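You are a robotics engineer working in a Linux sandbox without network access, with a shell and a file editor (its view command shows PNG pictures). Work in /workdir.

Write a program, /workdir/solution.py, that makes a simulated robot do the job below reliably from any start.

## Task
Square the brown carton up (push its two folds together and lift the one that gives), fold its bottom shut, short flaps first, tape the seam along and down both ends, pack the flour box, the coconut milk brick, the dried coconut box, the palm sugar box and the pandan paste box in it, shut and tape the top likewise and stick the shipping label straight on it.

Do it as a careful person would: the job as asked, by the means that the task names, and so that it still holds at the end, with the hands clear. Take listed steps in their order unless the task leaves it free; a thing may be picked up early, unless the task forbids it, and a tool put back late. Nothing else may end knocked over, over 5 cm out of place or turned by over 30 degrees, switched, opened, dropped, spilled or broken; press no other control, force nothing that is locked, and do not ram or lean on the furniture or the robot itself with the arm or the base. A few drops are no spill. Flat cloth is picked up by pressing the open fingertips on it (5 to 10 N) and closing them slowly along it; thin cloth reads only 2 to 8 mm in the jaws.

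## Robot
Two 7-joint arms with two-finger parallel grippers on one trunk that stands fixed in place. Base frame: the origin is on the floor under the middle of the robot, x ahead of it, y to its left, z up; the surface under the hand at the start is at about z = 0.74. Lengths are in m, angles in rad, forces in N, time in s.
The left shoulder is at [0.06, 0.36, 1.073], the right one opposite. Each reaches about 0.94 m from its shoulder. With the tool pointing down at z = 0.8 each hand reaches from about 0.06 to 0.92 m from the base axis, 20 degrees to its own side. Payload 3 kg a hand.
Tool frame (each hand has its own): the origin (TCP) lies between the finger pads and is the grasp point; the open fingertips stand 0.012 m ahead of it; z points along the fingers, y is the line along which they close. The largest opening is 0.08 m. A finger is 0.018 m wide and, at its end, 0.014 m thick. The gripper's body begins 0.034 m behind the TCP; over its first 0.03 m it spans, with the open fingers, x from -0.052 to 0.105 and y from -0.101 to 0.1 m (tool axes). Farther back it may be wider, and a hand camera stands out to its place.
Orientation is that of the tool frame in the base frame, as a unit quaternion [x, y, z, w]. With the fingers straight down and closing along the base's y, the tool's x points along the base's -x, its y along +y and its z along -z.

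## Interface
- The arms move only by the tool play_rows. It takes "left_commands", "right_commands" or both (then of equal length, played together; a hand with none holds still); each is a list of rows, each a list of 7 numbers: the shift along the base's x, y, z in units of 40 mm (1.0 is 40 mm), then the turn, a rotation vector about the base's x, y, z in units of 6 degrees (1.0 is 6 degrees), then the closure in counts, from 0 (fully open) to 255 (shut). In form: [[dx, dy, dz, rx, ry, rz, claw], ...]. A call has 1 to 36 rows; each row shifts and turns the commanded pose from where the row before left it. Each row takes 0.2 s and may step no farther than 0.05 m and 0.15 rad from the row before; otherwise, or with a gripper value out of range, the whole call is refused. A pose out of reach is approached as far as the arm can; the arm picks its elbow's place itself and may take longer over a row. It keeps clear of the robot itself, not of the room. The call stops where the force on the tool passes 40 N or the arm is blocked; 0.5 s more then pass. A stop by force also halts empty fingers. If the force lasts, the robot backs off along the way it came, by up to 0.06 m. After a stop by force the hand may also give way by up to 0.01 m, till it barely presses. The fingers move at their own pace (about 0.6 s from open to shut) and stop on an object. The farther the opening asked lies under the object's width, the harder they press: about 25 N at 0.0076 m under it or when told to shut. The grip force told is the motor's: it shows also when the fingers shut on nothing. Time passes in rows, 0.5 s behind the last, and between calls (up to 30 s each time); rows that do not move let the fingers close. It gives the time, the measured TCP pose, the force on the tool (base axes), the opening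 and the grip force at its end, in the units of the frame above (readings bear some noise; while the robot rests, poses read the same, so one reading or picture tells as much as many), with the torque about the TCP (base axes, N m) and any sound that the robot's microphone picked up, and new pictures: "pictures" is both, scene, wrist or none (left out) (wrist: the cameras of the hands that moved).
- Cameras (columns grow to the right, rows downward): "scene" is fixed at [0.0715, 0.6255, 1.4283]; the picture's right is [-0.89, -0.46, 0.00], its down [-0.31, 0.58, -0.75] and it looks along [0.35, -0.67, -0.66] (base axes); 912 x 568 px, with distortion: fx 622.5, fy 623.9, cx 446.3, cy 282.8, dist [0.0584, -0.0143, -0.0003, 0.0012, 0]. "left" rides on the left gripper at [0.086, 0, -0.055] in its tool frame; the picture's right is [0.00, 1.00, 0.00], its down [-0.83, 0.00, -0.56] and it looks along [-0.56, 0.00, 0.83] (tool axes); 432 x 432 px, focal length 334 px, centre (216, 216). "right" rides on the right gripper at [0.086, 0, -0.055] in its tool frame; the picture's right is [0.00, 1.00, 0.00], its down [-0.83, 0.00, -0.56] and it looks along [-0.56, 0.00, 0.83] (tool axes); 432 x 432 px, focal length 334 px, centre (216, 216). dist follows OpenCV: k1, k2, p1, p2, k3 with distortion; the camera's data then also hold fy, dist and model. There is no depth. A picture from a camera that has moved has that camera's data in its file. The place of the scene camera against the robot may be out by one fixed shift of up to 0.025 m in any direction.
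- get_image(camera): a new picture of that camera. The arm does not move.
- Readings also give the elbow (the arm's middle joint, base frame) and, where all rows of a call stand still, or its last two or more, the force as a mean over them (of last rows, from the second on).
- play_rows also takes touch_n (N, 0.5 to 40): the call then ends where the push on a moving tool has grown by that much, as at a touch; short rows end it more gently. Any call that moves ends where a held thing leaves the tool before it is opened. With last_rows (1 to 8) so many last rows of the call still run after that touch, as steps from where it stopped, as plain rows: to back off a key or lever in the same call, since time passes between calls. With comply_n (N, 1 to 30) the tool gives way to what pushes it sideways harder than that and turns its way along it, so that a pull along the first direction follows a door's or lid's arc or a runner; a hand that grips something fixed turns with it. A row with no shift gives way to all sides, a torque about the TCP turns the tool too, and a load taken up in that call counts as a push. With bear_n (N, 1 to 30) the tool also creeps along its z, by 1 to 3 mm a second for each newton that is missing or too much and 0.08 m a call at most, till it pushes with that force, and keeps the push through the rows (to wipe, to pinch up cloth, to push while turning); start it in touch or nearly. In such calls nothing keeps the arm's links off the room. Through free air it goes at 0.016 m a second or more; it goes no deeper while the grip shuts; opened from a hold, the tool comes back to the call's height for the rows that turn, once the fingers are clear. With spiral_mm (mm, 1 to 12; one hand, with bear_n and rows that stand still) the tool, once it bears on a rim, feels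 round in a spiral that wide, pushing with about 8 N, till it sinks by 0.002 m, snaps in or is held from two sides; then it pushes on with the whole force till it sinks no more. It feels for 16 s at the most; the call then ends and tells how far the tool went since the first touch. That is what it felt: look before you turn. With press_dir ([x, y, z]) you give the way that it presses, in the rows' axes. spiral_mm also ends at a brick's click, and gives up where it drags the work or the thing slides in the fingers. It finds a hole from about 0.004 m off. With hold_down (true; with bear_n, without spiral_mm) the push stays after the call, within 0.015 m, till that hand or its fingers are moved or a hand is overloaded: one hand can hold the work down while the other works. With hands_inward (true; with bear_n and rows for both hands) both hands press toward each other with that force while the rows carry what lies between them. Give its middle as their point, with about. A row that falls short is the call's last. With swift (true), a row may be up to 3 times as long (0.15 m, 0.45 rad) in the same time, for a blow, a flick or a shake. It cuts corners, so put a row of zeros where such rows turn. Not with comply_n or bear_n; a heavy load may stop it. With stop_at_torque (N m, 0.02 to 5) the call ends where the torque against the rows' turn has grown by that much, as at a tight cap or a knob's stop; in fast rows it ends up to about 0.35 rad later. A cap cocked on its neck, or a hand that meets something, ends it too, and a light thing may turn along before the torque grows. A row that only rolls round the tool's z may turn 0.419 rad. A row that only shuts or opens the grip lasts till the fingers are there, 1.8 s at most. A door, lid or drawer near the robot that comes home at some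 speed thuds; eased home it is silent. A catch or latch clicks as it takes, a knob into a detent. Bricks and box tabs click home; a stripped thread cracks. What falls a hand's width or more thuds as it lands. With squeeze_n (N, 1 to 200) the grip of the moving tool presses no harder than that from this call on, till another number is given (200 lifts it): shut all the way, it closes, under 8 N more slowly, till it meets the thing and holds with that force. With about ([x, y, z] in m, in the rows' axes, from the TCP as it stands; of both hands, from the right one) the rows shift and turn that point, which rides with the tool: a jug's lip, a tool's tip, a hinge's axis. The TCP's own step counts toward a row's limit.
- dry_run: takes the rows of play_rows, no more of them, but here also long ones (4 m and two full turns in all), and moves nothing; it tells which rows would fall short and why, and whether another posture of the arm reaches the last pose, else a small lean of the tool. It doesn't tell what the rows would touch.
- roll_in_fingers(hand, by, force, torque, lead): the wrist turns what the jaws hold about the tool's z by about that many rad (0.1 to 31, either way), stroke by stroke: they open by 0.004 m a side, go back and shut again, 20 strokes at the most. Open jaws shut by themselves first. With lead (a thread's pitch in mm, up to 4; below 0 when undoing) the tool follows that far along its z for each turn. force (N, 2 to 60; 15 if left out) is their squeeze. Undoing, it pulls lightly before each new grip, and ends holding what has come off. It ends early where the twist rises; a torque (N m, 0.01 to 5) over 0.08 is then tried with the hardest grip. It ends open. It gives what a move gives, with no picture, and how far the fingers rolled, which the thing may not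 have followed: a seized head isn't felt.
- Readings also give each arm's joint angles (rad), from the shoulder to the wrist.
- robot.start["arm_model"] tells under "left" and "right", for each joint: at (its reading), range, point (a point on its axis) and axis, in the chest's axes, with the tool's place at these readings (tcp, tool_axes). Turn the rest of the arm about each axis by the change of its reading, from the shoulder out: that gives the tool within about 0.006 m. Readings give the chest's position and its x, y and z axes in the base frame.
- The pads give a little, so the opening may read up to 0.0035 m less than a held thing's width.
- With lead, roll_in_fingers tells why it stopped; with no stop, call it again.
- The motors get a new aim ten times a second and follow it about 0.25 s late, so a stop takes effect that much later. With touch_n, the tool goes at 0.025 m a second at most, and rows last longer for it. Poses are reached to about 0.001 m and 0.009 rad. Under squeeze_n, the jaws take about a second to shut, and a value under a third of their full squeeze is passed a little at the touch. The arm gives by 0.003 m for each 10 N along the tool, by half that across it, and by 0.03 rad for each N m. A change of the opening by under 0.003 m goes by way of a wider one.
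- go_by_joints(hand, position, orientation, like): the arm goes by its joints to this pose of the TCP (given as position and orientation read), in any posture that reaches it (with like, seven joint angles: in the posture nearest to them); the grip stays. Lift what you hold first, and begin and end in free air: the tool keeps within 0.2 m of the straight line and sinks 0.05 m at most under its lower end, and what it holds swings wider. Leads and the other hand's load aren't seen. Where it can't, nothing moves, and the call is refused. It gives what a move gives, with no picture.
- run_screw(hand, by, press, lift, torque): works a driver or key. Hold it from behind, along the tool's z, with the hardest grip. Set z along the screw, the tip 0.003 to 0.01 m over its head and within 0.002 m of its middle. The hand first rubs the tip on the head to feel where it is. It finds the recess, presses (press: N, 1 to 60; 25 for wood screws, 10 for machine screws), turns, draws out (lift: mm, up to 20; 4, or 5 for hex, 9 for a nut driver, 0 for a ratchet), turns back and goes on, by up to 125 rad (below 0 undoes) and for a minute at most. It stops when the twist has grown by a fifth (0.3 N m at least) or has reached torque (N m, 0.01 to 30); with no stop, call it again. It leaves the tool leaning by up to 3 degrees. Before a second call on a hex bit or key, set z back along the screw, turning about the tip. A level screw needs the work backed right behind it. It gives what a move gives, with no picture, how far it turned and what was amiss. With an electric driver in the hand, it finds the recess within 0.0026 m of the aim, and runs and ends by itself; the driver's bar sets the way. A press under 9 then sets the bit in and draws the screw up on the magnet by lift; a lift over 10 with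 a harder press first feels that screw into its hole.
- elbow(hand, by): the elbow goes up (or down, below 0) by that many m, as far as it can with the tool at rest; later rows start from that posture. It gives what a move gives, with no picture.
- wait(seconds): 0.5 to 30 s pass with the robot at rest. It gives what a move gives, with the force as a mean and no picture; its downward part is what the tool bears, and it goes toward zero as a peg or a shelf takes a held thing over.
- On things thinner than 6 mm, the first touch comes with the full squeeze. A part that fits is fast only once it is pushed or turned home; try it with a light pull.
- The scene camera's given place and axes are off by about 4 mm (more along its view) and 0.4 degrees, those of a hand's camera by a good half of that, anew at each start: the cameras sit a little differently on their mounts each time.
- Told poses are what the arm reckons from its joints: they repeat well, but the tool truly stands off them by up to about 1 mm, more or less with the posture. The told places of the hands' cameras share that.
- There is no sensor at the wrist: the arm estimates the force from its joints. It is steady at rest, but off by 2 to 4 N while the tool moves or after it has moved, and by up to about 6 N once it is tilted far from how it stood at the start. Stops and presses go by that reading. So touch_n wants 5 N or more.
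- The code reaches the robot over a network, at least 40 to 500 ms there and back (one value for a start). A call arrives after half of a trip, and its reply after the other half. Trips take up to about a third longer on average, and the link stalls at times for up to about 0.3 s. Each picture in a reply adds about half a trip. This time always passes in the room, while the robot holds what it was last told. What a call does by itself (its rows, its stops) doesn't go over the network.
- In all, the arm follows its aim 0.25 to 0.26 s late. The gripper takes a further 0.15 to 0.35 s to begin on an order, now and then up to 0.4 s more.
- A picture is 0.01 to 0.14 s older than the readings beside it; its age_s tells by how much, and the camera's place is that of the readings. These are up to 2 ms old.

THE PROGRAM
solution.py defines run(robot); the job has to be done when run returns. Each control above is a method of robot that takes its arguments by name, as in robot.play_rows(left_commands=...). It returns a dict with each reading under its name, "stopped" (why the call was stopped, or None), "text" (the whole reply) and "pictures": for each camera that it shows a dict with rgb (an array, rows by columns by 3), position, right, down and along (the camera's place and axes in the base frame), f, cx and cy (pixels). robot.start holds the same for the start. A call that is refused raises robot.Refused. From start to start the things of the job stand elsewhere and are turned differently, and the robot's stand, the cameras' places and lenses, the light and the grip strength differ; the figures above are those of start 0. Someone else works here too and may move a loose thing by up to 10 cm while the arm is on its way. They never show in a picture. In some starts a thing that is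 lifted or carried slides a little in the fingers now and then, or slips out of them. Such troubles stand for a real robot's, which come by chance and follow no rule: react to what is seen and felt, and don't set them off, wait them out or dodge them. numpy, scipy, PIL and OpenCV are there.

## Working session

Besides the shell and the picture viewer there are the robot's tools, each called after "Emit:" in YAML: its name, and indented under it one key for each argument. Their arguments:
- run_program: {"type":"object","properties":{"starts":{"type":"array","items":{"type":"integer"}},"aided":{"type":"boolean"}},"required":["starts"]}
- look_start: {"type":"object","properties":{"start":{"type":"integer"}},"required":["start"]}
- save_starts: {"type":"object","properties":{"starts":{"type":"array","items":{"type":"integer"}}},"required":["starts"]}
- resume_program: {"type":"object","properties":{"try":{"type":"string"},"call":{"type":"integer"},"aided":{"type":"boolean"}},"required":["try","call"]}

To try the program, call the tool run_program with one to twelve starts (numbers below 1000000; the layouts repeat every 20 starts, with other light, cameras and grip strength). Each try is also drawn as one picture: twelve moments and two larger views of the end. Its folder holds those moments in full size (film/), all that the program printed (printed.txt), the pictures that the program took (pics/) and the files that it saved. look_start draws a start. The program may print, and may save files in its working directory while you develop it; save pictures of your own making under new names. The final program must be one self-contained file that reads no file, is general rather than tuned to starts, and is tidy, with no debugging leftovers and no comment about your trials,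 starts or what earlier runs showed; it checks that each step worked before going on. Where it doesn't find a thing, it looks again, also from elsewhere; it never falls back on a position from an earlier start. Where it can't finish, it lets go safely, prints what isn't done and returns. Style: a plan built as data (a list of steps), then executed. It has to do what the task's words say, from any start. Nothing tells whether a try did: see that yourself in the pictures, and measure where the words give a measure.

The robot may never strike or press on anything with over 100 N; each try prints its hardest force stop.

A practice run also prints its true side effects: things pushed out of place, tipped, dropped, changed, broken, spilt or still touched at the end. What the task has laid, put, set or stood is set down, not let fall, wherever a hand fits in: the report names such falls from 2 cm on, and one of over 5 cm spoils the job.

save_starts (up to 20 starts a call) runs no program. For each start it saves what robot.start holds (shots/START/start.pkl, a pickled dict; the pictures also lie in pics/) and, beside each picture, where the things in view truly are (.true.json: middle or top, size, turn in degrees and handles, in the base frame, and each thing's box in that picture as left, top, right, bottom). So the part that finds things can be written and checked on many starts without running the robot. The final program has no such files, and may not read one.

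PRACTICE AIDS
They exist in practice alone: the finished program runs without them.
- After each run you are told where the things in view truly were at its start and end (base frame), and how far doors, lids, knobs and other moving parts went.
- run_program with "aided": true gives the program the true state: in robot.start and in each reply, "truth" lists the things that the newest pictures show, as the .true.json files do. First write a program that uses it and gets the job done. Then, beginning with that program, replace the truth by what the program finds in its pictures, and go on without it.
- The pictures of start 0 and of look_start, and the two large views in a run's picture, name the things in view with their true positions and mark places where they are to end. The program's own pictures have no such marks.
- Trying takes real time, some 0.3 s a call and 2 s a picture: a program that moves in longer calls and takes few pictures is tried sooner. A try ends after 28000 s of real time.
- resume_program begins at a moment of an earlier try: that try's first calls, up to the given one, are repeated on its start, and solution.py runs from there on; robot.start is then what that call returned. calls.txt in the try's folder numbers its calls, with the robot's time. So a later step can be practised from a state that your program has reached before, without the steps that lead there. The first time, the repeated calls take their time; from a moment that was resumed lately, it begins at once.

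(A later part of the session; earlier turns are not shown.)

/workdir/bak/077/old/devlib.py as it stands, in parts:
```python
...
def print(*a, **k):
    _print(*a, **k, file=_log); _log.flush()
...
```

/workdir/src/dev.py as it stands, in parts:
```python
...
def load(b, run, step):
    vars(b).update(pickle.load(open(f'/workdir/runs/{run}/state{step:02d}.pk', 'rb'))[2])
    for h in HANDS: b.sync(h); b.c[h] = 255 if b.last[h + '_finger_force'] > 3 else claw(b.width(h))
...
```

```bash
cd /workdir && grep -H "  taped " runs/077_start*/log.txt | sed 's/runs.077_//; s/.log.txt:  *taped//' ; grep -h "unrolled" runs/077_start*/log.txt | sed "s/[a-z':{} ]\+/ /g" | tr '\n' ';'; cat src/carton.py
```

```text
start11 72 77 74 | 74 74 73 71 70 69 71 76 79 83 84 | 71 68 66
start11 66 88 85 | 66 65 67 68 70 70 66 73 79 84 86 | 69 71 68
start12 67 66 62 | 46 49 49 47 45 45 53 60 68 78 85 | 73 69 68
start12 82 84 83 | 45 42 50 52 52 53 52 53 63 76 84 | 64 69 67
start17 71 73 69 | 64 70 68 60 59 59 61 69 76 80 85 | 54 51 50
start17 71 92 91 | 59 58 56 56 59 63 69 76 83 86 90 | 64 64 62
start24 60 60 56 | 56 61 65 68 67 65 65 69 75 78 81 | 77 74 69
start24 62 69 66 | 70 69 71 68 66 67 72 73 76 77 80 | 1 58 65
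start24 51 66 63 | 67 68 69 70 68 69 68 75 77 78 80 | -0 61 67
start24 65 68 65 | 68 68 67 68 65 66 68 74 77 79 80 | 60 67 64
start40 66 76 75 | 71 72 75 73 70 69 71 74 78 82 86 | 61 57 56
start40 53 82 82 | 72 71 69 69 70 73 77 80 84 87 90 | 61 63 61
start41 72 78 78 | 69 72 74 71 64 64 65 70 76 82 89 | 70 68 67
start41 77 81 81 | 67 64 58 56 58 64 69 74 81 83 88 | 75 70 69
start42 57 58 58 | 67 69 69 68 67 65 66 70 76 81 84 | 60 68 62
start42 73 87 85 | 65 65 65 64 66 69 71 76 82 87 89 | 64 64 62
start43 58 65 61 | 52 52 51 50 50 53 59 65 72 78 82 | 68 65 62
start43 75 86 82 | 55 51 49 49 52 63 72 71 78 82 85 | 37 65 62
start45 60 62 59 | 65 63 60 61 60 58 60 64 70 76 80 | 77 73 69
start45 73 81 79 | 47 43 46 51 53 56 60 61 71 78 83 | 69 67 66
start49 63 73 65 | 67 70 72 67 70 69 70 73 80 84 87 | 75 74 72
start49 57 87 87 | 71 70 69 66 70 69 73 78 82 87 90 | 72 76 71
start53 56 57 56 | 73 73 70 69 71 69 69 70 75 79 78 | 71 69 66
start53 60 80 79 | 71 72 69 69 68 69 69 75 79 82 83 | 72 70 68
start59 67 76 75 | 68 71 71 58 57 60 64 68 77 81 85 | 70 66 63
start59 62 85 83 | 69 66 64 63 64 65 69 74 81 85 88 | 72 68 66
 3, 11, 4 ; 7, 11, 3 ; 4, 11, 4 ; 6, 11, 3 ; 3, 11, 3 ; 7, 11, 3 ; 3, 10, 3 ; 6, 11, 5 ; 5, 11, 5 ; 3, 11, 3 ; 6, 11, 3 ; 4, 11, 3 ; 7, 11, 3 ; 3, 11, 4 ; 7, 11, 3 ; 4, 11, 3 ; 6, 11, 3 ; 3, 11, 4 ; 6, 11, 3 ; 3, 11, 3 ; 7, 11, 3 ; 4, 11, 4 ; 7, 11, 3 ; 3, 11, 4 ; 6, 10, 3 ;

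SQUARING_SHIFT = 0.085                        # the carton slides this far to the right as it rises, away from the boxes
RESTING = (65, 49)                            # where folded short and long flaps spring back to
FOLD_FORCE = 27                               # on the flat carton's folds, to make one of them give
CLAMP_OPENING, CLAMP_FORCE, CLAMP_FORCE_PER_BOX = 0.03, 12, 1.3
# Holds of the carton: how far the hands are spun about its length at the start and at the end, and the spot that they press on.
ONTO_TOP, ONTO_SIDE, ONTO_BOTTOM = ((0, -90), (-0.014, 0.02)), ((-90, 0), (-0.022, 0.02)), ((-90, 0), (0.033, 0.06))
BOTTOM_UP, TOP_UP = ((-25, -25), (-0.014, 0)), ((-25, -25), (0.028, 0))


def left_stop(c, u, a):
    """The left hand as a stop behind the lower left fold, while the end walls stand at a degrees."""
    lean, high = np.interp(a, [85, 106], [8, 17]), np.interp(a, [80, 106], [0, 0.011])
    R, heel = tool(u * sd(lean) - UP * cd(lean), -u), A([-0.009, 0, TIP])
    body = [R @ ([-0.052, 0, z] - heel) for z in (-0.05, -0.088)]
    along = min(0, *((q[2] + high) * cd(a) / sd(a) - q @ u for q in body))
    return c + u * (along - LENGTH / 2 - 0.004) + UP * (high + 0.004) - R @ heel, R


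def vee(c, u, a, out=0., lift=0., gap=0.034):
    """The right hand with the upper right fold between its fingertips."""
    slope, mid = max(a / 2, 40), u * cd(a / 2) + UP * sd(a / 2)
    wall, axis = u * cd(a) + UP * sd(a), u * cd(slope) + UP * sd(slope)
    fold = c + u * LENGTH / 2 + UP * BOARD + wall * WIDTH + mid * BOARD / sd(a / 2)
    tips = fold - (u * cd(a - slope) + wall * cd(slope)) * gap / 2 / sd(a)
    return tips + axis * (TIP + out) + UP * lift, tool(-axis, np.cross(u, UP)), claw(gap)


def clamp(centre, yaw, roll, spin, grip, gap, lean=45):
    """Both hands against the end walls; grip: the spot on them, toward the top and toward the wall that was uppermost."""
    u = heading(yaw)
    at = centre + turn(u, roll) @ (heading(yaw + 90) * grip[0] + UP * grip[1])
    return {h: (at + s * u * (LENGTH / 2 + BOARD + 0.0143 + gap), turn(u, spin) @ tool(-s * u * sd(lean) - UP * cd(lean), s * u),
                claw(CLAMP_OPENING)) for h, s in SIDES}


def flap_push(rim, u, side, angle, clear=0.):
    """Shut fingers on a long flap (side -1 near, +1 far) that stands at this angle."""
    w = np.cross(UP, u) * side
    azimuth, lean = (np.interp(angle, [0, 60], [-78, -50]), 40) if side > 0 else (-70, 25)
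    ahead = turn(UP, azimuth) @ -w
    R = tool(ahead * sd(lean) - UP * cd(lean), -ahead)
    up, out = UP * cd(angle) - w * sd(angle), w * cd(angle) + UP * sd(angle)
    point = rim + w * WIDTH / 2 + u * side * 0.04 + up * np.interp(angle, [20, 70, 90], [0.072, 0.042, 0.034]) + out * (BOARD + clear)
    foremost = min(R @ A([x, y, 0]) @ out for x in (-0.008, 0.008) for y in (-0.014, 0.014))
    return point - R[:, 2] * TIP - out * foremost, R, 255


class Folder(Bench):
    """Squares, turns and folds the carton."""

    def both(self, poses, **options):
        return self.path(**{h: [pose[h] for pose in poses] for h in HANDS}, **options)

    def inward_force(self, u):
        return (self.force('right') - self.force('left')) @ u / 2

    def base(self):
        c, u, _ = self.carton()
        return A([*c[:2], TABLE]), u

    def measure_shear(self, angles, reach=0.02):
        """The right camera looks into the carton's open end to see how far its end walls have risen."""
        c, u = self.base()
        target = c + u * 0.07 + UP * 0.07
        views = self.look(right=view_pose(target + np.cross(u, UP) * 0.2 + UP * 0.27, target, -u))
        found = [(*fit(views, carton_shape(0, a), self.places['carton'], reach, 5, starts=1), a) for a in angles]
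        self.places['carton'], score, self.shear = max(found, key=lambda f: f[1] + 0.03 * (f[2] == 90))
        note('   shear', self.shear, ' '.join(f'{f[1]:.2f}' for f in found))  #dev
        self.places['carton'] = vouch(self, 'carton', self.places['carton'], score, 0.004)  #dev

    def push_folds_together(self):
        """Pushes the folds together, lifts the right one and swings the end walls past upright."""
        if self.troubled:
            self.measure_shear([2, *range(10, 80, 4)], 0.06)
            if self.shear > 20:
                return
        for _ in range(3):
            c, u = self.base()
            if self.match_carton(self.look(**{h: (c + u * (0.085 + s * 0.16) + UP * 0.25, tool(-UP, s * u)) for h, s in SIDES})) < 0.03:
                break
        c, u = self.base()
        z = u * sd(8) - UP * cd(8)
        beside = {'left': c - u * (LENGTH / 2 + 0.013) + UP * 0.003, 'right': c + u * (LENGTH / 2 + WIDTH + 0.015) + UP * 0.005}

        def hands(inward, up, clearing=0.):
            return {h: (beside[h] - s * u * inward - u * clearing * (s < 0) + UP * up - z * TIP, tool(z, s * u), 110) for h, s in SIDES}

        self.both([hands(0.02, 0.1), hands(0.02, 0.03)])
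        self.both([hands(0.02, 0.015), hands(0, 0.015, 0.008), hands(0, 0.012), hands(0, 0)], step=0.004, hold=1)
        show(self, 'beside')  #dev
        require(self.by('right', -u * 0.03, step=0.002, touch_n=7), 'the folds were not where they were seen')
        fold = self.p['right'] + self.R['right'] @ A([-0.009, 0, 0.006]) - u * 0.003
        show(self, 'touch')  #dev
        self.by('right', -u * 0.005, step=0.002)
        self.by('right', UP * 0.012, step=0.003)
        for _ in range(4):
            missing = FOLD_FORCE + 5 * self.troubled - self.inward_force(u)
            if missing < 2:
                break
            self.by('right', -u * min(missing * 0.0008, 0.012), step=0.002, hold=2)
        show(self, 'given')  #dev
        require(missing < FOLD_FORCE / 3, 'the folds are not between the hands')

        def swing(a, shift, most):
            lean = np.interp(a, [10, 60, 120], [-8, -5, 0])
            Ra = tool(-u * sd(lean) - UP * cd(lean), u)
            contact = A([-0.009, 0, np.interp(most, [75, 103], [0.006, -0.008])])
            at = fold + u * (shift + WIDTH * (cd(a) - cd(2))) + UP * WIDTH * (sd(a) - sd(2))
            return {'left': left_stop(c + u * shift, u, a), 'right': (at - Ra @ contact, Ra)}

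        self.both([swing(a, np.interp(a, [61, 91], [0, SQUARING_SHIFT]), a) for a in range(13, 107, 3)], hold=1)
        show(self, 'risen')  #dev
        self.wait(20)
        self.both([swing(a, SQUARING_SHIFT, 106) for a in range(103, 38, -3)])
        self.by('right', u * 0.03 + UP * 0.07)
        self.places['carton'] = self.places['carton'] + [*(u * SQUARING_SHIFT), 0]
        self.shear = 55
        self.measure_shear([2, 15, *range(30, 80, 4)])
        require(self.shear > 20, 'the carton has stayed flat')

    def set_square(self):
        """Takes the raised fold between the fingertips and bends the creases well past square, so that they stay."""
        c, u = self.base()

        def swing(start, end, lift, with_stop):
            angles = list(np.linspace(start, end, int(abs(end - start) / 3) + 2)[1:])
            while angles:
                try:
                    return self.path(right=[vee(c, u, a, 0, lift(a)) for a in angles],
                                     left=[left_stop(c, u, a) for a in angles] if with_stop else None)
                except Slipped:                       # the fold shifts between the fingertips, which do not grip it
                    angles = angles[1 + int(np.argmin([np.linalg.norm(vee(c, u, a)[0] - self.p['right']) for a in angles])):]

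        if self.troubled:
            self.measure_shear([*range(22, 86, 4), 90], 0.06)
            c, u = self.base()
        stop, R = left_stop(c, u, self.shear)
        if np.linalg.norm(self.p['left'] - stop) > 0.04:
            self.travel(110, left=(stop - u * 0.02 + UP * 0.05, R))
        self.path(left=[(stop, R)], right=[vee(c, u, self.shear, 0.1, 0.04), vee(c, u, self.shear, 0.05)], step=0.03)
        self.go('right', *vee(c, u, self.shear, 0.002), step=0.01)
        show(self, 'vee')  #dev
        swing(self.shear, 108, lambda a: np.interp(a, [96, 108], [0.002, 0]), True)
        show(self, '112')  #dev
        self.by('left', -u * 0.02 + UP * 0.03, step=0.01)
        self.path(left=[(self.p['left'] - u * 0.03 + UP * 0.12, None), (c - u * 0.18 + UP * 0.3 + [0.03, 0, 0], tool(-UP, -u))])
        swing(108, 133, lambda a: 0, False)
        show(self, '133')  #dev
        self.wait(30)
        swing(133, 82, lambda a: np.interp(a, [85, 105], [0.012, 0]), False)
        self.go('right', *vee(c, u, 82, 0.06, 0.012))
        self.measure_shear([*range(50, 86, 5), 90])
        require(self.shear >= 85, 'the carton does not stay square')
        self.shear = 90

    def free_spot(self, yaw, roll, hands, nearest, merit):
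        """The handiest spot for the carton that leaves room for it and for hands at these poses, given about the origin."""
        deep = WIDTH + 2 * BOARD if roll else 2 * (RIM + FLAP)
        footprint = A(spread(UP * (TABLE + 0.003), LENGTH + 2 * BOARD, deep))[::2] @ turn(UP, yaw).T
        points = np.vstack([footprint, *(hand_hull(pose, CLAMP_OPENING) for pose in hands)])
        nearest = max(nearest, self.front + 0.115)
        spots = A([(x, y, 0) for x in np.arange(nearest, max(nearest, self.front + 0.19) + 0.005, 0.01) for y in np.arange(-0.2, 0.06, 0.01)])
        room = self.room(spots[:, None] + points, self.blocks(['carton']))
        best = (2 * np.minimum(room, 0.012) + merit(spots) - 0.6 * np.sum((spots[:, :2] - HANDY) ** 2, axis=1)).argmax()
        note('   spot', f3(spots[best, :2] * 1000), 'room', round(room[best] * 1000))  #dev
        return spots[best]

    def move_carton(self, yaw, roll, hold, next_hold, nearest, merit=lambda spots: 0):
        """Clamps the carton between the hands, lifts it, turns it to this yaw and roll and sets it down on a free spot."""
        spins, grip = hold
        turning = spins[0] != spins[1]
        self.measure_carton({self.roll, self.rolled_from, roll} if self.troubled and turning else ())
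        if turning and self.roll == roll:
            return
        start, from_yaw, from_roll = self.carton()[0], self.places['carton'][3], self.roll
        end = UP * (TABLE + STAND[roll] + 0.0005)
        hands = [*clamp(end, yaw, roll, spins[1], grip, 0.014).values(), *clamp(end, yaw, roll, next_hold[0][0], next_hold[1], 0.014).values()]
        end = end + self.free_spot(yaw, roll, hands, nearest, merit)
        if not turning and np.linalg.norm(end - start) < 0.012 and abs(yaw - from_yaw) < 3:
            return
        high = TABLE + 0.185 if turning else start[2] + (0.047 if len(self.packed) < len(BOXES) else 0.015)

        def at(k, z, gap, spun=1., lean=45):
            centre, spin = A([*(start + (end - start) * k)[:2], z]), np.interp(k, [0, 1], spins) * spun
            return clamp(centre, from_yaw + (yaw - from_yaw) * k, from_roll + (roll - from_roll) * k, spin, grip, gap, lean)

        def way_in(k, z):
            """Upright hands come down beside the carton and lean only then, under the shelf."""
            return [at(k, z + 0.16, 0.05, 0, 0), at(k, z + 0.05, 0.04, 0, 15), at(k, z + 0.04, 0.03, 0.3), at(k, z + 0.025, 0.018), at(k, z, 0.012)]

        for spins in [spins] if turning else [(spin, spin) for spin in (spins[0], spins[0] / 2, 0)]:
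            poses = [*way_in(0, start[2]), at(0, high, 0), at(1, high, 0), *way_in(1, end[2])[:0:-1]]
            if self.reaches(**{h: [pose[h] for pose in poses] for h in HANDS}):
                break
        note('   spins', spins)  #dev
        self.both(way_in(0, start[2]))
        gap = -0.003
        for _ in range(4):
            self.both([at(0, start[2], gap)], step=0.004, hold=3)
            missing = CLAMP_FORCE + CLAMP_FORCE_PER_BOX * len(self.packed) - self.inward_force(heading(from_yaw))
            if missing < 2:
                break
            gap -= min(missing * 0.0003, 0.002)
        show(self, f'clamp {gap*1000:.1f}')  #dev
        require(self.inward_force(heading(from_yaw)) > CLAMP_FORCE / 2, 'the carton is not between the hands')
        self.both([at(0, high, gap)], step=0.02)
        self.both([at(k, high, gap) for k in np.linspace(0, 1, 19)[1:]] + [at(1, min(high, end[2] + 0.025), gap)], step=0.02)
        show(self, 'turned')  #dev
        self.rolled_from, self.roll, self.places['carton'] = from_roll, roll, A([*end[:2], TABLE, yaw])
        self.both([at(1, end[2], gap)], step=0.004, hold=2, touch_n=12)
        show(self, 'down')  #dev
        self.path(**{h: [(self.p[h] + s * heading(yaw) * 0.01, None)] for h, s in SIDES}, step=0.002)
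        self.both(way_in(1, end[2])[-2::-1], step=0.03)

    def check_flaps(self, pair):
        """Sees whether the short (0) or the long (1) flaps have stayed folded."""
        angles, scores = self.flaps[self.roll > 0], {}
        angles[pair] = RESTING[pair]
        views = self.measure_carton()
        for angles[pair] in (0, RESTING[pair] - 10, RESTING[pair], RESTING[pair] + 10):
            scores[angles[pair]] = fit(views, self.shape('carton'), self.places['carton'], 0.004, 0, 0.002, 1)[1]
        note('   flaps', {k: round(v, 2) for k, v in scores.items()})  #dev
        angles[pair] = max(scores, key=scores.get)
        require(angles[pair] > 0, 'the flaps have not stayed folded')

    def fold_short_flaps(self, beyond):
        """Both hands fold the short flaps in from the ends, that many degrees past level, and hold them till they set."""
        self.measure_carton()
        c, u, _ = self.carton()

        def hands(inward, height, slope):
            poses = {}
            for h, s in SIDES:
                R = tool(-s * u * cd(slope) - UP * sd(slope), -UP)
                poses[h] = c + s * u * (LENGTH / 2 - inward) + UP * (SHORT_RIM + height) - R @ A([0.009, 0, TIP]), R, claw(0.03)
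            return poses

        self.both([hands(-0.07, 0.13, 35), hands(-0.04, 0.07, 25), hands(-0.02, 0.05, 25)])
        self.both([hands(0.012, 0.046, 25), hands(0.028, 0.032, 25), hands(0.028, BOARD, 25)], step=0.006)
        self.both([hands(0.028 * cd(a) + BOARD * sd(a), BOARD * cd(a) - 0.028 * sd(a), max(25, a + 3)) for a in (beyond / 2, beyond)], step=0.003)
        show(self, 'tucked')  #dev
        self.wait(15)
        self.both([hands(0.025, 0.01, 30), hands(0, 0.06, 25)], step=0.01)
        self.both([hands(-0.06, 0.14, 40)])
        self.check_flaps(0)

    def fold_long_flaps(self):
        """The left hand holds both short flaps down until the far flap lies on them, then folds the near one."""
        self.measure_carton()
        c, u, far = self.carton()
        rim = c + UP * RIM
        hold = rim - far * 0.05 + UP * (TIP - 0.004)
        fold = [(a, 0.) for a in range(0, 91, 10)] + [(90, -0.002)]

        def push(side, angle, clear=0.):
            return flap_push(rim, u, side, angle, clear)

        self.path(right=[(push(1, 0, 0.04)[0] + UP * 0.07 + u * 0.12, turn(UP, 60) @ DOWN, 255)],
                  left=[(hold + far * 0.015 + UP * 0.14, tool(-UP, -far), 0)], squeeze_n=200)
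        self.go('left', hold + far * 0.015 + UP * 0.045, step=0.02)
        self.path(left=[(hold + far * 0.012 + UP * 0.028, None), (hold + far * 0.003 + UP * 0.015, None), (hold, None)], step=0.008, hold=1)
        show(self, 'straddle')  #dev
        self.path(right=[(None, push(1, 0)[1]), push(1, 0, 0.04), push(1, 0, 0.015)])
        self.path(right=[push(1, *w) for w in fold], step=0.008, hold=1)
        show(self, 'far shut')  #dev
        self.path(left=[(hold + far * 0.008 + UP * up - u * aside, None) for up, aside in ((0.02, 0), (0.06, 0), (0.11, 0.035))], step=0.02, roughly=True)
        self.path(left=[(push(-1, 0, 0.04)[0] + UP * 0.07, *push(-1, 0)[1:]), push(-1, 0, 0.015)])
        self.path(left=[push(-1, *w) for w in fold], step=0.008, hold=1)
        show(self, 'near shut')  #dev
        self.wait(20)
        self.path(**{h: [push(s, a) for a in (75, 60, 45, 35)] + [(push(s, 35, 0.03)[0] + UP * 0.06 + s * u * 0.1, None)] for h, s in SIDES}, step=0.015)
        self.check_flaps(1)
```

View /workdir/runs/077_start43/film.png

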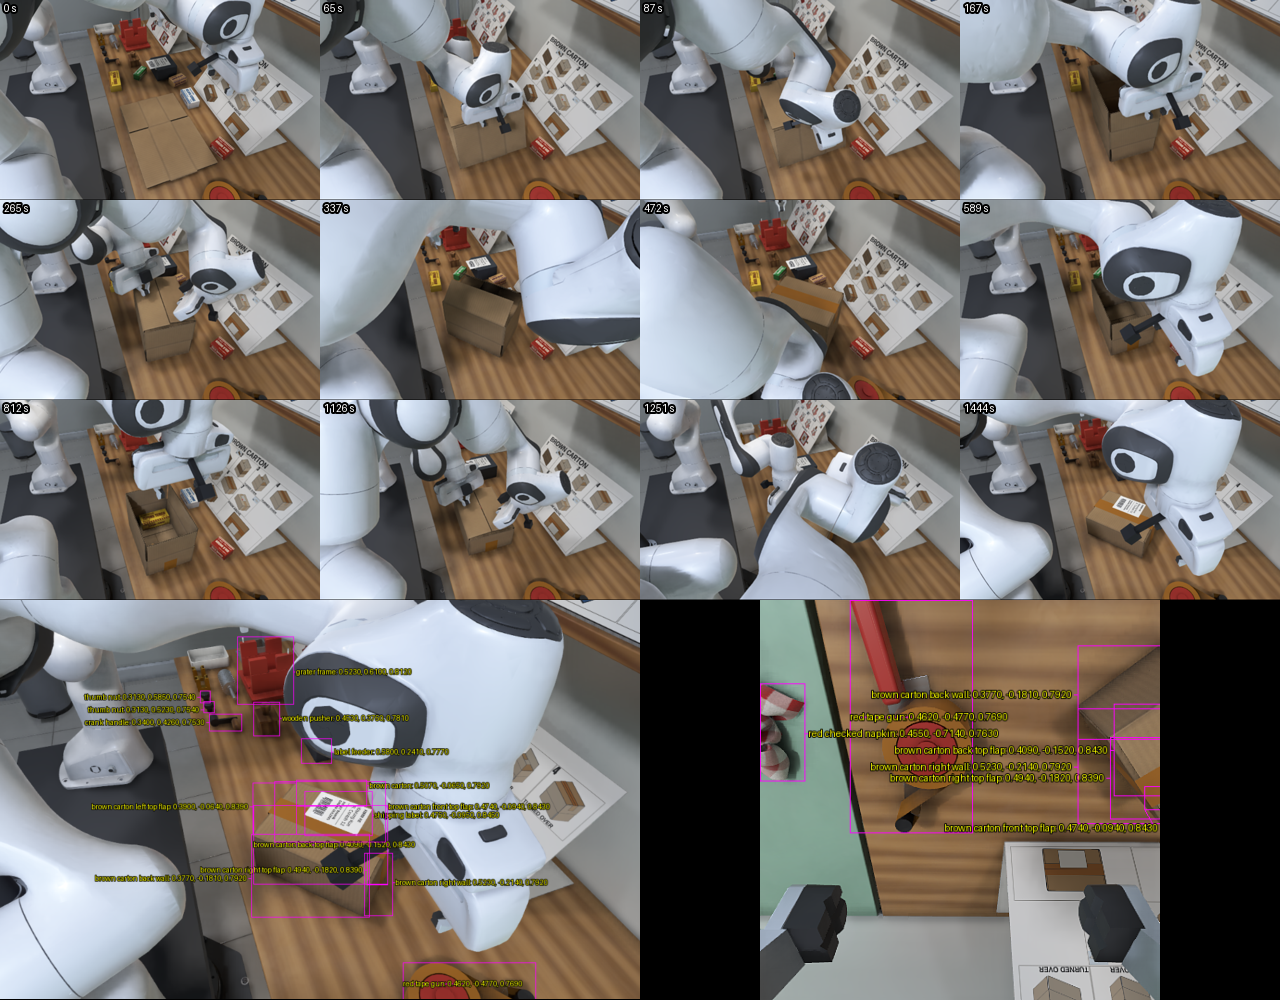

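```bash
cd /workdir && ls runs/077_start43/*_21* runs/077_start24/*_21*; python3 - <<'EOF'
import pickle, cv2, numpy as np, glob
ims=[]
for f in [sorted(glob.glob('runs/077_start43/*_21r.pkl'))[-1], sorted(glob.glob('runs/077_start43/*_21l.pkl'))[-1], sorted(glob.glob('runs/077_start24/*_21r.pkl'))[2], sorted(glob.glob('runs/077_start24/*_21r.pkl'))[-1]]:
    p=pickle.load(open(f,'rb')); im=cv2.imdecode(p['rgb'],1)[:,:,::-1]; ims.append(im); print(f)
cv2.imwrite('/tmp/a.png', np.vstack([np.hstack(ims[:2]),np.hstack(ims[2:])]))
EOF
```

```text
runs/077_start24/s062_21l.pkl
runs/077_start24/s063_21r.pkl
runs/077_start24/s064_21r.pkl
runs/077_start24/s065_21l.pkl
runs/077_start24/s066_21l.pkl
runs/077_start24/s067_21r.pkl
runs/077_start24/s068_21l.pkl
runs/077_start24/s069_21r.pkl
runs/077_start24/s070_21r.pkl
runs/077_start24/s071_21l.pkl
runs/077_start24/s072_21l.pkl
runs/077_start24/s073_21r.pkl
runs/077_start43/s058_21l.pkl
runs/077_start43/s059_21r.pkl
runs/077_start43/s060_21r.pkl
runs/077_start43/s061_21l.pkl
runs/077_start43/s062_21l.pkl
runs/077_start43/s063_21r.pkl
runs/077_start43/s063_21r.pkl
runs/077_start43/s062_21l.pkl
runs/077_start24/s067_21r.pkl
runs/077_start24/s073_21r.pkl
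```

View /tmp/a.png

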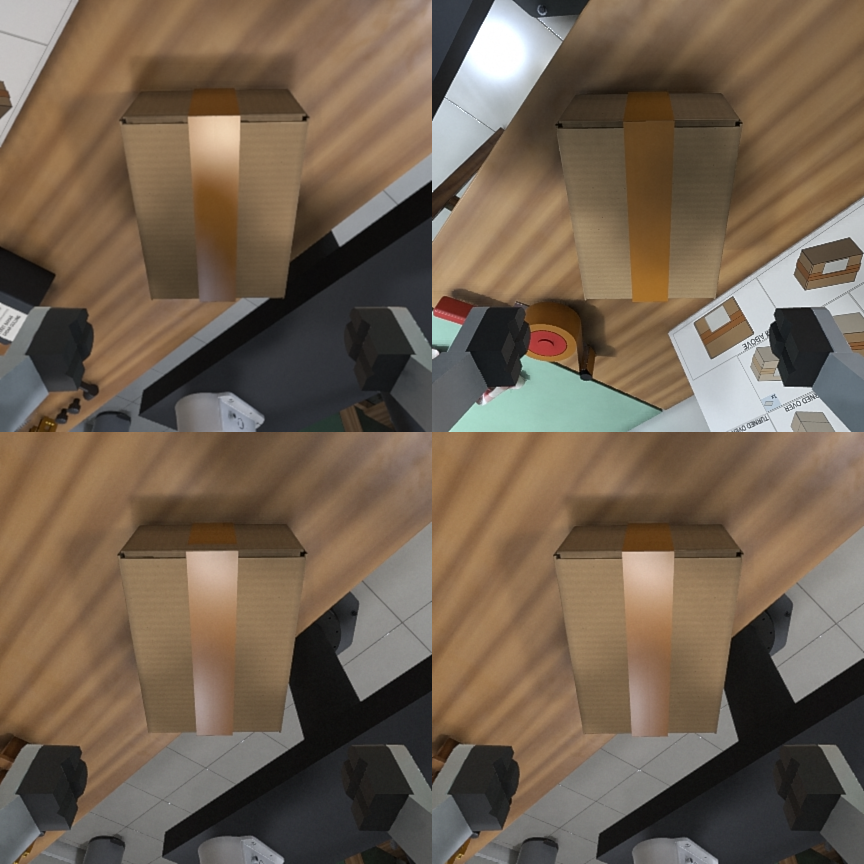

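```bash
cd /workdir && cat src/vision.py
```

```text
def blur(image, sigma):
    return cv2.GaussianBlur(image, (0, 0), sigma)


def ramp(x, zero, one):
    return np.clip((x - zero) / (one - zero), 0, 1)


class View:
    """A hand camera's picture as maps of edge direction and of colour, taken relative to the table's brown."""

    def __init__(self, picture, offsets, fingers_open=True):
        """offsets: what the open fingers have shown so far of how this camera sits on its mount."""
        self.f, self.centre = picture['f'], A([picture['cx'], picture['cy']]) - 0.5
        rgb = np.asarray(picture['rgb'], np.float32) + 4
        self.clear = np.ones(rgb.shape[:2], np.float32)
        self.clear[295:, :112] = self.clear[295:, 320:] = 0          # the open fingers
        log = np.log(blur(rgb, 1.0))
        light, red, yellow = log.mean(2), log[..., 0] - log[..., 1], log[..., 1] - log[..., 2]
        cos = sin = energy = 0
        for channel in (light, blur(1.5 * red, 0.8), blur(1.5 * yellow, 0.8)):
            dx, dy = (cv2.Sobel(channel, -1, *order, scale=0.125) for order in ((1, 0), (0, 1)))
            cos, sin, energy = cos + dx * dx - dy * dy, sin + 2 * dx * dy, energy + dx * dx + dy * dy
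        self.edges = np.dstack([cos, sin]) * (0.5 / (blur(energy, 3) + 0.012 ** 2))[..., None]
        self.edges -= blur(self.edges, 5)
        self.eye, self.axes = CAM_AT, CAM_AXES.T
        if fingers_open and len(offsets) < 7:
            offsets.append(self.axes @ self.finger_offset())
        self.axes = A([picture[k] for k in ('right', 'down', 'along')], float)
        self.eye = A(picture['position']) - np.median(offsets, axis=0) @ self.axes
        self.edges *= self.clear[..., None]
        brown = (red > 0.1) & (red < 0.6) & (yellow > 0.15) & (yellow < 0.6) & (light > 3.4)
        if brown.sum() < 500:
            brown[:] = True
        grain, tint = light - blur(light, 2.5), red + yellow - blur(red + yellow, 2.5)
        printed = ramp(blur(np.abs(grain), 3), 0.02, 0.05)
        blue_print = ramp(blur(grain * tint, 4) / (blur(grain * grain, 4) + 0.001), 0.03, 0.15)
        light, red, yellow = (blur(m - np.median(m[brown]), 1.0) for m in (light, red, yellow))
        grey = ramp(red, -0.12, -0.2) * ramp(yellow, -0.16, -0.26)
        wood = ramp(np.hypot(red, yellow), 0.2, 0.1)
        scarlet = ramp(red, 0.08, 0.25) * ramp(yellow, 0.15, 0.02)
        self.colours = {
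            'flour box': ramp(yellow, 0.2, 0.4) * ramp(red, 0.1, 0.02),
            'coconut milk brick': ramp(np.hypot(red - 0.03, yellow + 0.03), 0.25, 0.15) * printed * ramp(blur(light, 3), -0.3, 0),
            'dried coconut box': grey * ramp(blur(light, 2), -0.5, -0.2) * (0.4 * printed + 0.6 * blue_print),
            'palm sugar box': ramp(blur(scarlet, 2), 0.1, 0.5) * printed,
            'pandan paste box': ramp(blur(ramp(red, -0.35, -0.5) * ramp(yellow, -0.25, -0.12), 2), 0.1, 0.5) * printed,
            'label': grey * ramp(light, -0.1, 0.25), 'feeder': grey * ramp(light, -0.1, -0.4),
            'warmth': red + yellow, 'light': light, 'red': scarlet * (1 - printed), 'orange': ramp(red, 0.05, 0.15) * ramp(yellow, 0.1, 0.25), 'brown': 1 - grey, 'wood': wood}

    def finger_offset(self):
        """How far the open finger pads seem displaced, which shows how the camera sits on its mount."""
        pads, offset = Shape(0.001), np.zeros(3)
        for y in (-0.0502, 0.0502):
            corners = [[0.0082, y * 0.84, 0.0108], [0.0082, y, 0.0108], [0.0082, y, -0.0033], [-0.0111, y, -0.0033], [-0.0111, y * 0.84, -0.0033]]
            for p, q in zip(corners, corners[1:]):
                pads.line(p, q)
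        for step, n in ((0.001, 8), (0.0003, 4), (0.0001, 3)):
            shifts = offset + np.stack(np.meshgrid(*[np.arange(-n, n + 1) * step] * 3), -1).reshape(-1, 3)
            offset = shifts[likeness([self], pads, np.zeros(4), shifts, [0], step / 0.0005).argmax()]
        return offset

    def project(self, points):
        local = (points - self.eye) @ self.axes.T
        return self.centre + self.f * local[..., :2] / np.maximum(local[..., 2:], 0.01)

    def read(self, image, origins, points):
        """The image's values where the points fall, one row for each origin; zero outside the picture."""
        x, y, depth = (np.add.outer(o, p) for o, p in zip(np.float32(self.axes @ (origins - self.eye).T), np.float32(self.axes @ points.T)))
        scale = float(self.f) / np.maximum(depth, 0.01)
        return cv2.remap(image, x * scale + float(self.centre[0]), y * scale + float(self.centre[1]), cv2.INTER_LINEAR)


class Shape:
    """What a thing looks like in its own frame: edges, panels that may hide them, and patches of colour."""

    def __init__(self, spacing):
        self.spacing, self.points, self.directions, self.panels, self.patches = spacing, np.zeros((0, 3)), np.zeros((0, 3)), [], []

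    def line(self, p, q):
        p, q = A(p, float), A(q, float)
        n = max(1, round(np.linalg.norm(q - p) / self.spacing))
        self.points = np.vstack([self.points, p + np.outer((np.arange(n) + 0.5) / n, q - p)])
        self.directions = np.vstack([self.directions, np.tile(unit(q - p), (n, 1))])

    def outline(self, corners):
        for p, q in zip(corners, [*corners[1:], corners[0]]):
            self.line(p, q)

    def panel(self, corner, e1, e2, sides='0123'):
        self.panels.append((corner, np.linalg.inv(np.column_stack([e1, e2, unit(np.cross(e1, e2))]))))
        corners = [corner, corner + e1, corner + e1 + e2, corner + e2]
        for k in map(int, sides):
            self.line(corners[k], corners[(k + 1) % 4])

    def block(self, centre, size):
        x, y, z = np.diag(size)
        low = A(centre) - A(size) / 2
        self.panel(low + z, x, y)
        for corner, along in ((low, x), (low + x, y), (low + x + y, -x), (low + y, -y)):
            self.panel(corner, along, z, '01')

    def patch(self, colour, points, weight):
        self.patches.append((colour, A(points, float), weight))

    def in_sight(self, eye):
        rays = self.points - eye
        seen, lengths = np.ones(len(rays), bool), np.linalg.norm(rays, axis=1)
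        for corner, back in self.panels:
            start, step = back @ (eye - corner), rays @ back.T
            k = -start[2] / np.where(np.abs(step[:, 2]) < 1e-9, 1e-9, step[:, 2])
            hit = start[:2] + k[:, None] * step[:, :2]
            seen &= ~((k > 0) & ((1 - k) * lengths > 0.005) & (np.abs(hit - 0.5) < 0.5).all(1))
        return seen


def ring(centre, radius, n=16):
    return [A(centre) + radius * heading(360 * k / n) for k in range(n)]


def rectangle(centre, length, width):
    return [A(centre) + A([x * length, y * width, 0]) / 2 for x, y in ((-1, -1), (1, -1), (1, 1), (-1, 1))]


def spread(centre, length, width, rim=False):
    """Points over a level rectangle, or along its rim."""
    xs, ys = (np.linspace(-1, 1, max(2, round(side / 0.012) + 1)) for side in (length, width))
    return [A(centre) + A([x * length, y * width, 0]) / 2 for x in xs for y in ys if not rim or max(abs(x), abs(y)) == 1]


def likeness(views, shape, place, shifts, yaws, soften):
    """How well the shape matches the views at place (x, y, z, yaw), for each further yaw and shift."""
    scores = np.zeros((len(yaws), len(shifts)))
    for view in views:
        edges = blur(view.edges, soften) * soften if soften > 1 else view.edges
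        colours = [blur(view.colours[colour] * view.clear, soften) for colour, _, _ in shape.patches]
        judged = np.inf
        for row, yaw in zip(scores, yaws):
            if abs(yaw - judged) > 5:
                judged, seen = yaw, shape.in_sight((view.eye - place[:3]) @ turn(UP, place[3] + yaw))
            R, at = turn(UP, place[3] + yaw), place[:3] + shifts
            points = shape.points[seen] @ R.T
            run = view.project(points + place[:3] + shape.directions[seen] @ R.T * 0.001) - view.project(points + place[:3])
            twice = 2 * np.arctan2(run[:, 1], run[:, 0])
            weights = -np.column_stack([np.cos(twice), np.sin(twice)]) / len(points)
            row += np.einsum('ij,j', view.read(edges, at, points).reshape(len(shifts), -1), np.float32(weights.ravel()))
            for image, (_, spots, weight) in zip(colours, shape.patches):
                row += weight * view.read(image, at, spots @ R.T).mean(1)
    return scores / len(views)


def fit(views, shape, place, reach, swing, step=0.005, starts=3):
    """The best place within reach (m) and swing (degrees) of the given one, and its score."""
    arm = np.linalg.norm(shape.points[:, :2], axis=1).max()

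    def search(place, reach, swing, step):
        offsets = np.arange(-round(reach / step), round(reach / step) + 1) * step
        shifts = A([(x, y, 0) for x in offsets for y in offsets])
        yaws = np.linspace(-swing, swing, 2 * round(math.radians(swing) * arm / step / 1.5) + 1)
        scores = likeness(views, shape, place, shifts, yaws, max(step / 0.002, 0.5))
        return place + np.column_stack([shifts, yaws[scores.argmax(0)]]), scores.max(0)

    (rough, merit), results = search(A(place, float), reach, swing, step), []
    for _ in range(starts):
        place = rough[merit.argmax()]
        merit[np.linalg.norm(rough[:, :2] - place[:2], axis=1) < 1.5 * step] = -1
        for fine in (step / 2.5, step / 6, 0.0004):
            places, scores = search(place, 3 * fine, min(swing, math.degrees(4.5 * fine / arm)), fine)
            place = places[scores.argmax()]
        results.append((place, scores.max()))
    return max(results, key=lambda r: r[1])


def table_edge(views, xs, ys, side):
    """Where among xs the brown of the table ends, toward the robot (side -1) or away from it (+1)."""
    shape = Shape(0.01)
    shape.line([0, ys[0], 0], [0, ys[1], 0])
    for x, weight in ((-0.012, 1), (0.012, -1)):
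        shape.patch('brown', [[x * side, y, 0] for y in np.arange(*ys, 0.01)], weight)
    xs = np.arange(*xs, 0.002)
    return xs[likeness(views, shape, A([0, 0, TABLE, 0]), xs[:, None] * [1, 0, 0], [0], 1).argmax()]


def box_shape(name, size):
    length, width, height = size
    shape = Shape(0.004)
    shape.block(UP * height / 2, size)
    shape.patch(name, spread(UP * height, length - 0.008, width - 0.008), 0.6)
    shape.patch(name, spread(UP * height / 2, length + 0.03, width + 0.03, rim=True), -0.4)
    return shape


def label_shape():
    """x runs from the label's free end into its feeder."""
    shape, top = Shape(0.004), UP * FEEDER[2]
    shape.outline(rectangle(top, *LABEL))
    shape.patch('label', spread(top, LABEL[0] - 0.01, LABEL[1] - 0.01), 0.4)
    shape.patch('feeder', [top + A([x, y, 0]) for x in (-0.01, 0.015, 0.04, 0.068) for y in (-0.048, 0.048)] + [top + A([0.068, 0, 0])], 0.6)
    return shape


def stuck_label_shape():
    shape = Shape(0.004)
    shape.outline(rectangle(np.zeros(3), *LABEL))
    shape.patch('label', spread(np.zeros(3), LABEL[0] - 0.01, LABEL[1] - 0.01), 0.6)
    return shape


def pusher_shape():
    shape = Shape(0.004)
    shape.panel(A([-0.034, -0.029, 0.046]), A([0.068, 0, 0]), A([0, 0.058, 0]))
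    shape.block(UP * 0.02, (0.058, 0.048, 0.04))
    shape.outline(ring(UP * 0.078, 0.0135, 14))
    shape.patch('brown', spread(UP * 0.046, 0.06, 0.05), 0.3)
    return shape


def gun_shape():
    shape, handle, roll = Shape(0.005), A([0.0025, 0, GUN_LEVEL + 0.008]), ROLL + UP * 0.056
    shape.outline(rectangle(handle, 0.125, 0.022))
    shape.outline(ring(roll, ROLL_RADIUS, 60))
    shape.outline(ring(roll, 0.037, 44))
    shape.outline(ring(ROLLER + UP * 0.056, ROLLER_RADIUS, 14))
    shape.patch('red', spread(handle, 0.11, 0.008) + ring(roll, 0.025), 0.6)
    shape.patch('orange', ring(roll, 0.046), 0.4)
    return shape


def roller_shape():
    """The tape on the gun's roller, seen from above; y runs along the roller."""
    shape = Shape(0.003)
    for y in (-TAPE / 2, TAPE / 2):
        shape.line([-0.012, y, 0.004], [0.012, y, 0.008])
    shape.patch('orange', spread(UP * 0.008, 0.016, TAPE - 0.008), 0.6)
    shape.patch('orange', [[x, y, 0.008] for x in (-0.008, 0, 0.008) for y in (-0.033, -0.029, 0.029, 0.033)], -0.4)
    return shape


def carton_shape(roll=90, shear=90, flaps=((0, 0), (0, 0))):
    """x runs along its length. roll: 90 top up, -90 bottom up, 0 on its side with the top toward +y.
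    flaps: how far the (short, long) flaps of the bottom and of the top are folded."""
    shape, R = Shape(0.006), turn([1, 0, 0], roll)
    base, side, high = A([LENGTH, 0, 0]), WIDTH * A([cd(shear), 0, sd(shear)]), A([0, 1., 0])
    stand = STAND[roll] if shear == 90 else BOARD
    origin = -base / 2 - side / 2 * (shear == 90)
    for corner, run, long in ((origin, base, 1), (origin + base, side, 0), (origin + base + side, -base, 1), (origin + side, -side, 0)):
        along = unit(run)
        inward, rim = np.cross(along, high), (SHORT_RIM, RIM)[long]
        corner = corner - inward * BOARD / 2
        panels = [(corner - high * RIM, run, high * 2 * RIM, '13')]
        for end, angles in zip((-1, 1), flaps):
            if long or angles[1] < 80:
                out = high * end * cd(angles[long]) + inward * sd(angles[long])
                sides = '123' if angles[long] < 20 else '0123' if angles[long] < 90 else '013'
                panels.append((corner + high * end * rim + along * 0.002, run - along * 0.004, out * FLAP, sides))
        for p, e1, e2, sides in panels:
            shape.panel(R @ p + UP * stand, R @ e1, R @ e2, sides)
    for end, angles in zip((-1, 1), flaps):
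        for z in (-TAPE / 2, TAPE / 2) if angles[1] == 90 else ():
            edge = [R @ [x * (LENGTH / 2 + BOARD), end * (RIM + BOARD - down), z] + UP * stand for x, down in ((-1, 0.04), (-1, 0), (1, 0), (1, 0.04))]
            for p, q in zip(edge, edge[1:]):
                shape.line(p, q)
    return shape
```

```bash
cd /workdir && cat vt4.py mock.py | cut -c1-200; cat mk20
```

```text
exec(open('/workdir/ld.py').read())
exec(open('/workdir/src/dev.py').read().split('def T(')[1].split('def vouch(')[0].join(['def T(','']))
class B: pass
def truec(*ps):
    b=B(); b.last={'truth':ps[-1]['truth']}; b.roll=ps[0]['state']['roll']; b.shear=90; return true_carton(b)
def pair(run,st,k=0):
    fs=sorted(glob.glob(f'/workdir/runs/{run}/s*_{st:02d}[lr].pkl')); fs=fs[:2] if k==0 else fs[-2:]
    return [ld(run,int(os.path.basename(f)[1:4])) for f in fs] if len(fs)==2 else None
"""kinematic stand-in for the robot: python3 - < mock.py with LAY=n"""
import traceback,os,pickle,sys,numpy as np
sys.path.insert(0,'/workdir'); import bk
from bk import M,ikb,fkb,Rot,A
os.makedirs(f'/tmp/mock_start{LAY}',exist_ok=True); os.chdir(f'/tmp/mock_start{LAY}')
G={}; exec(open('/workdir/solution.py').read(),G)
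Lay=pickle.load(open('/workdir/layouts.pk','rb'))[LAY]
FR=[.25,.30,.35,.30,.40,.40,.30,.35,.40,.35,.25,.35,.30,.35,.35,.30,.30,.25,.40,.30][LAY]
if 'wooden pusher' in Lay: FR=round((Lay['wooden pusher']['centre'][0]-.203)*20)/20
def tr(n,d):
    t=Lay.get(n); return A([*t['centre'][:2],.74,t['yaw']]) if t else A(d)
P={n:tr(n,[FR+.25,.2,.74,0]) for n in G['BOXES']}; P['label']=tr('shipping label',0)+[0,0,0,90]
P['carton']=tr('brown carton',[FR+.15,P['flour box'][1]-.19,.74,-90]); t=Lay.get('red tape gun')
P['gun']=A([*t['handles'][0][:2],.74,t['yaw']]) if t else A([FR+.15,P['carton'][1]-.42,.74,10])
P['wooden pusher']=0
W=[None]; CUR=[None]; _b=G['begin']
def begin(b,n,t): W[0]=b; CUR[0]=t.replace('pack the ',''); _b(b,n,t)
G['begin']=begin
BX=lambda w:[([0,0,-.0735],[.02,.102,.0365]),([0,0,-.0735],[.032,.06,.0365]),([-.041,0,-.069],[.011,.018,.019]),([.095,0,-.07],[.015,.013,.015]),([0,0,-.19],[.045,.045,.09]),([0,w/2+.01,-.012],[.009,.
class R:
    class Refused(Exception): pass
    def __init__(s):
        s.q={h:M[h]['at'][None].copy() for h in ('left','right')}; s.pose={h:[a[0] for a in fkb(h,s.q[h])[:2]] for h in s.q}; s.w={h:.08 for h in s.q}; s.t=0; s.worst={}; s.start=s.reply()
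    def reply(s,stopped=None):
        r=dict(clock=s.t,stopped=stopped,text='heard: rip rip rip snap',pictures={h:{} for h in s.q})
        for h in s.q: r.update({h+'_position':s.pose[h][0],h+'_orientation':Rot.from_matrix(s.pose[h][1]).as_quat(),h+'_ft_force':[0,12 if h=='left' else -12,0],h+'_gripper_width':s.w[h],h+'_finger_fo
        return r
    def play_rows(s,touch_n=None,**k):
        hs=[h for h in s.q if k.get(h+'_commands')]; N=len(k[hs[0]+'_commands'])
        f=[x for x in traceback.extract_stack() if x.name not in ('path','go','by','both','travel','look','call','grip','play_rows','find')][-1]; at=f.name[:9]+':'+str(f.lineno)
        def rec(h,kind,v,p):
            key=(G['STEP'][0],h[0],at,kind[0])
            if v<s.worst.get(key,(9,))[0]: s.worst[key]=(v,kind,p.round(2))
        for i in range(N):
            for h in hs:
                r=k[h+'_commands'][i]
                assert np.linalg.norm(r[:3])*.04<=.05 and np.radians(np.linalg.norm(r[3:6])*6)<=.15,r
                p,Rm=s.pose[h]; p=p+A(r[:3])*.04; Rm=Rot.from_rotvec(np.radians(A(r[3:6])*6)).as_matrix()@Rm; s.pose[h]=[p,Rm]; s.w[h]=.08*(1-r[6]/255)
                if np.linalg.norm(r[:3])>.3 or np.linalg.norm(r[3:6])>.4 or i%3==0 or i==N-1:
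                    s.q[h],e,mg=ikb(h,p[None],Rm[None],s.q[h],it=6); lo,hi=M[h]['range'].T; j=np.minimum(s.q[h][0]-lo,hi-s.q[h][0]).argmin()+1
                    rec(h,f'j{j}',-e[0]*10 if e[0]>.004 else mg[0],p)
                    Pj=fkb(h,s.q[h])[2][0]; balls=[(p-Rm[:,2]*d,.058) for d in (.12,.16,.2,.25)]+[(Pj[4],.07),(Pj[3],.09),(p+Rm@[.095,0,-.07],.02),(p+Rm@[0,.08,-.07],.04),(p+Rm@[0,-.08,-.07],.04)]
                    rec(h,'shelf',min(np.linalg.norm(np.maximum([FR+.44-q[0],1.23-q[2],q[1]-.12],0))-r_ for q,r_ in balls)-.01,p)
                    b=W[0]
                    if b and len(b.places)>8:
                        skip=['carton']+[n for n in b.places if n in (b.held,)]+(['gun'] if 'gun' in at else [])+([CUR[0]] if G['STEP'][0] in range(12,17) else [])+(['label'] if 'label' in at or 'take
                        rec(h,'things',b.room(G['hand_hull'](s.pose[h],s.w[h]),b.blocks(skip))-.001,p)
            if np.linalg.norm(s.pose['left'][0]-s.pose['right'][0])<.33:
                for h,o in (('left','right'),('right','left')):
                    q=(G['hand_hull'](s.pose[h],s.w[h])-s.pose[o][0])@s.pose[o][1]
                    rec('both','hands',min((lambda d:np.linalg.norm(np.maximum(d,0),axis=1)+np.minimum(d.max(1),0))(np.abs(q-c)-e).min() for c,e in BX(s.w[o]))-.006,s.pose[h][0])
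        for h in hs:
            p,Rm=s.pose[h]
            if np.linalg.norm(fkb(h,s.q[h])[0][0]-p)>.03 or G['angle_between'](fkb(h,s.q[h])[1][0],Rm)>8: s.q[h]=bk.best(h,[(p,Rm)],24)[0][1]
        s.t+=.7+.2*N
        return s.reply('touch as was asked' if touch_n==7 else None)
    def go_by_joints(s,hand,position,orientation,like):
        Rm=Rot.from_quat(orientation).as_matrix(); s.pose[hand]=[A(position),Rm]; s.q[hand]=ikb(hand,A(position)[None],Rm[None],A(like,float)[None],it=30)[0]; s.t+=5; return s.reply()
    def dry_run(s,**k): return s.reply()
    def elbow(s,**k): return s.reply()
    def wait(s,seconds): s.t+=seconds; return s.reply()
    def get_image(s,camera): return s.reply()
class V:
    def __init__(s,*a): s.eye=np.zeros(3)
seen=set()
def vouch(b,name,place,score,tol):
    if name not in seen: seen.add(name); return P[name]
    return place
def shear(b,angles,r=0):
    c,u=b.base(); t=c+u*.07+G['UP']*.07; b.look(right=G['view_pose'](t+np.cross(u,G['UP'])*.2+G['UP']*.27,t,-u)); b.shear=52 if 2 in angles else 90
G.update(View=V,fit=lambda v,sh,pl,*a,**k:(A(pl,float),1.),table_edge=lambda v,xs,ys,side:FR+.425*(side>0),vouch=vouch,snap=lambda *a:0,require=lambda *a:0); G['Folder'].measure_shear=shear; G['Taper'
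G['Taper'].roller_offset=lambda b,w:0.
r=R(); G['run'](r)
pickle.dump(({k:v for k,v in r.worst.items() if v[0]<0},FR,r.t,[l.strip().replace('spot ','').replace('variant ','').replace(' room ','/').replace(' ',',') for l in open('log.txt') if 'spot' in l or '
#!/bin/bash
cd /workdir; rm -f /tmp/mockres*; echo ${@:-$(seq 0 19)} | tr ' ' '\n' | OMP_NUM_THREADS=1 xargs -P2 -I{} sh -c '(echo "LAY={}"; cat mock.py) | python3 - 2>&1 | tail -4'
python3 mksum.py
```

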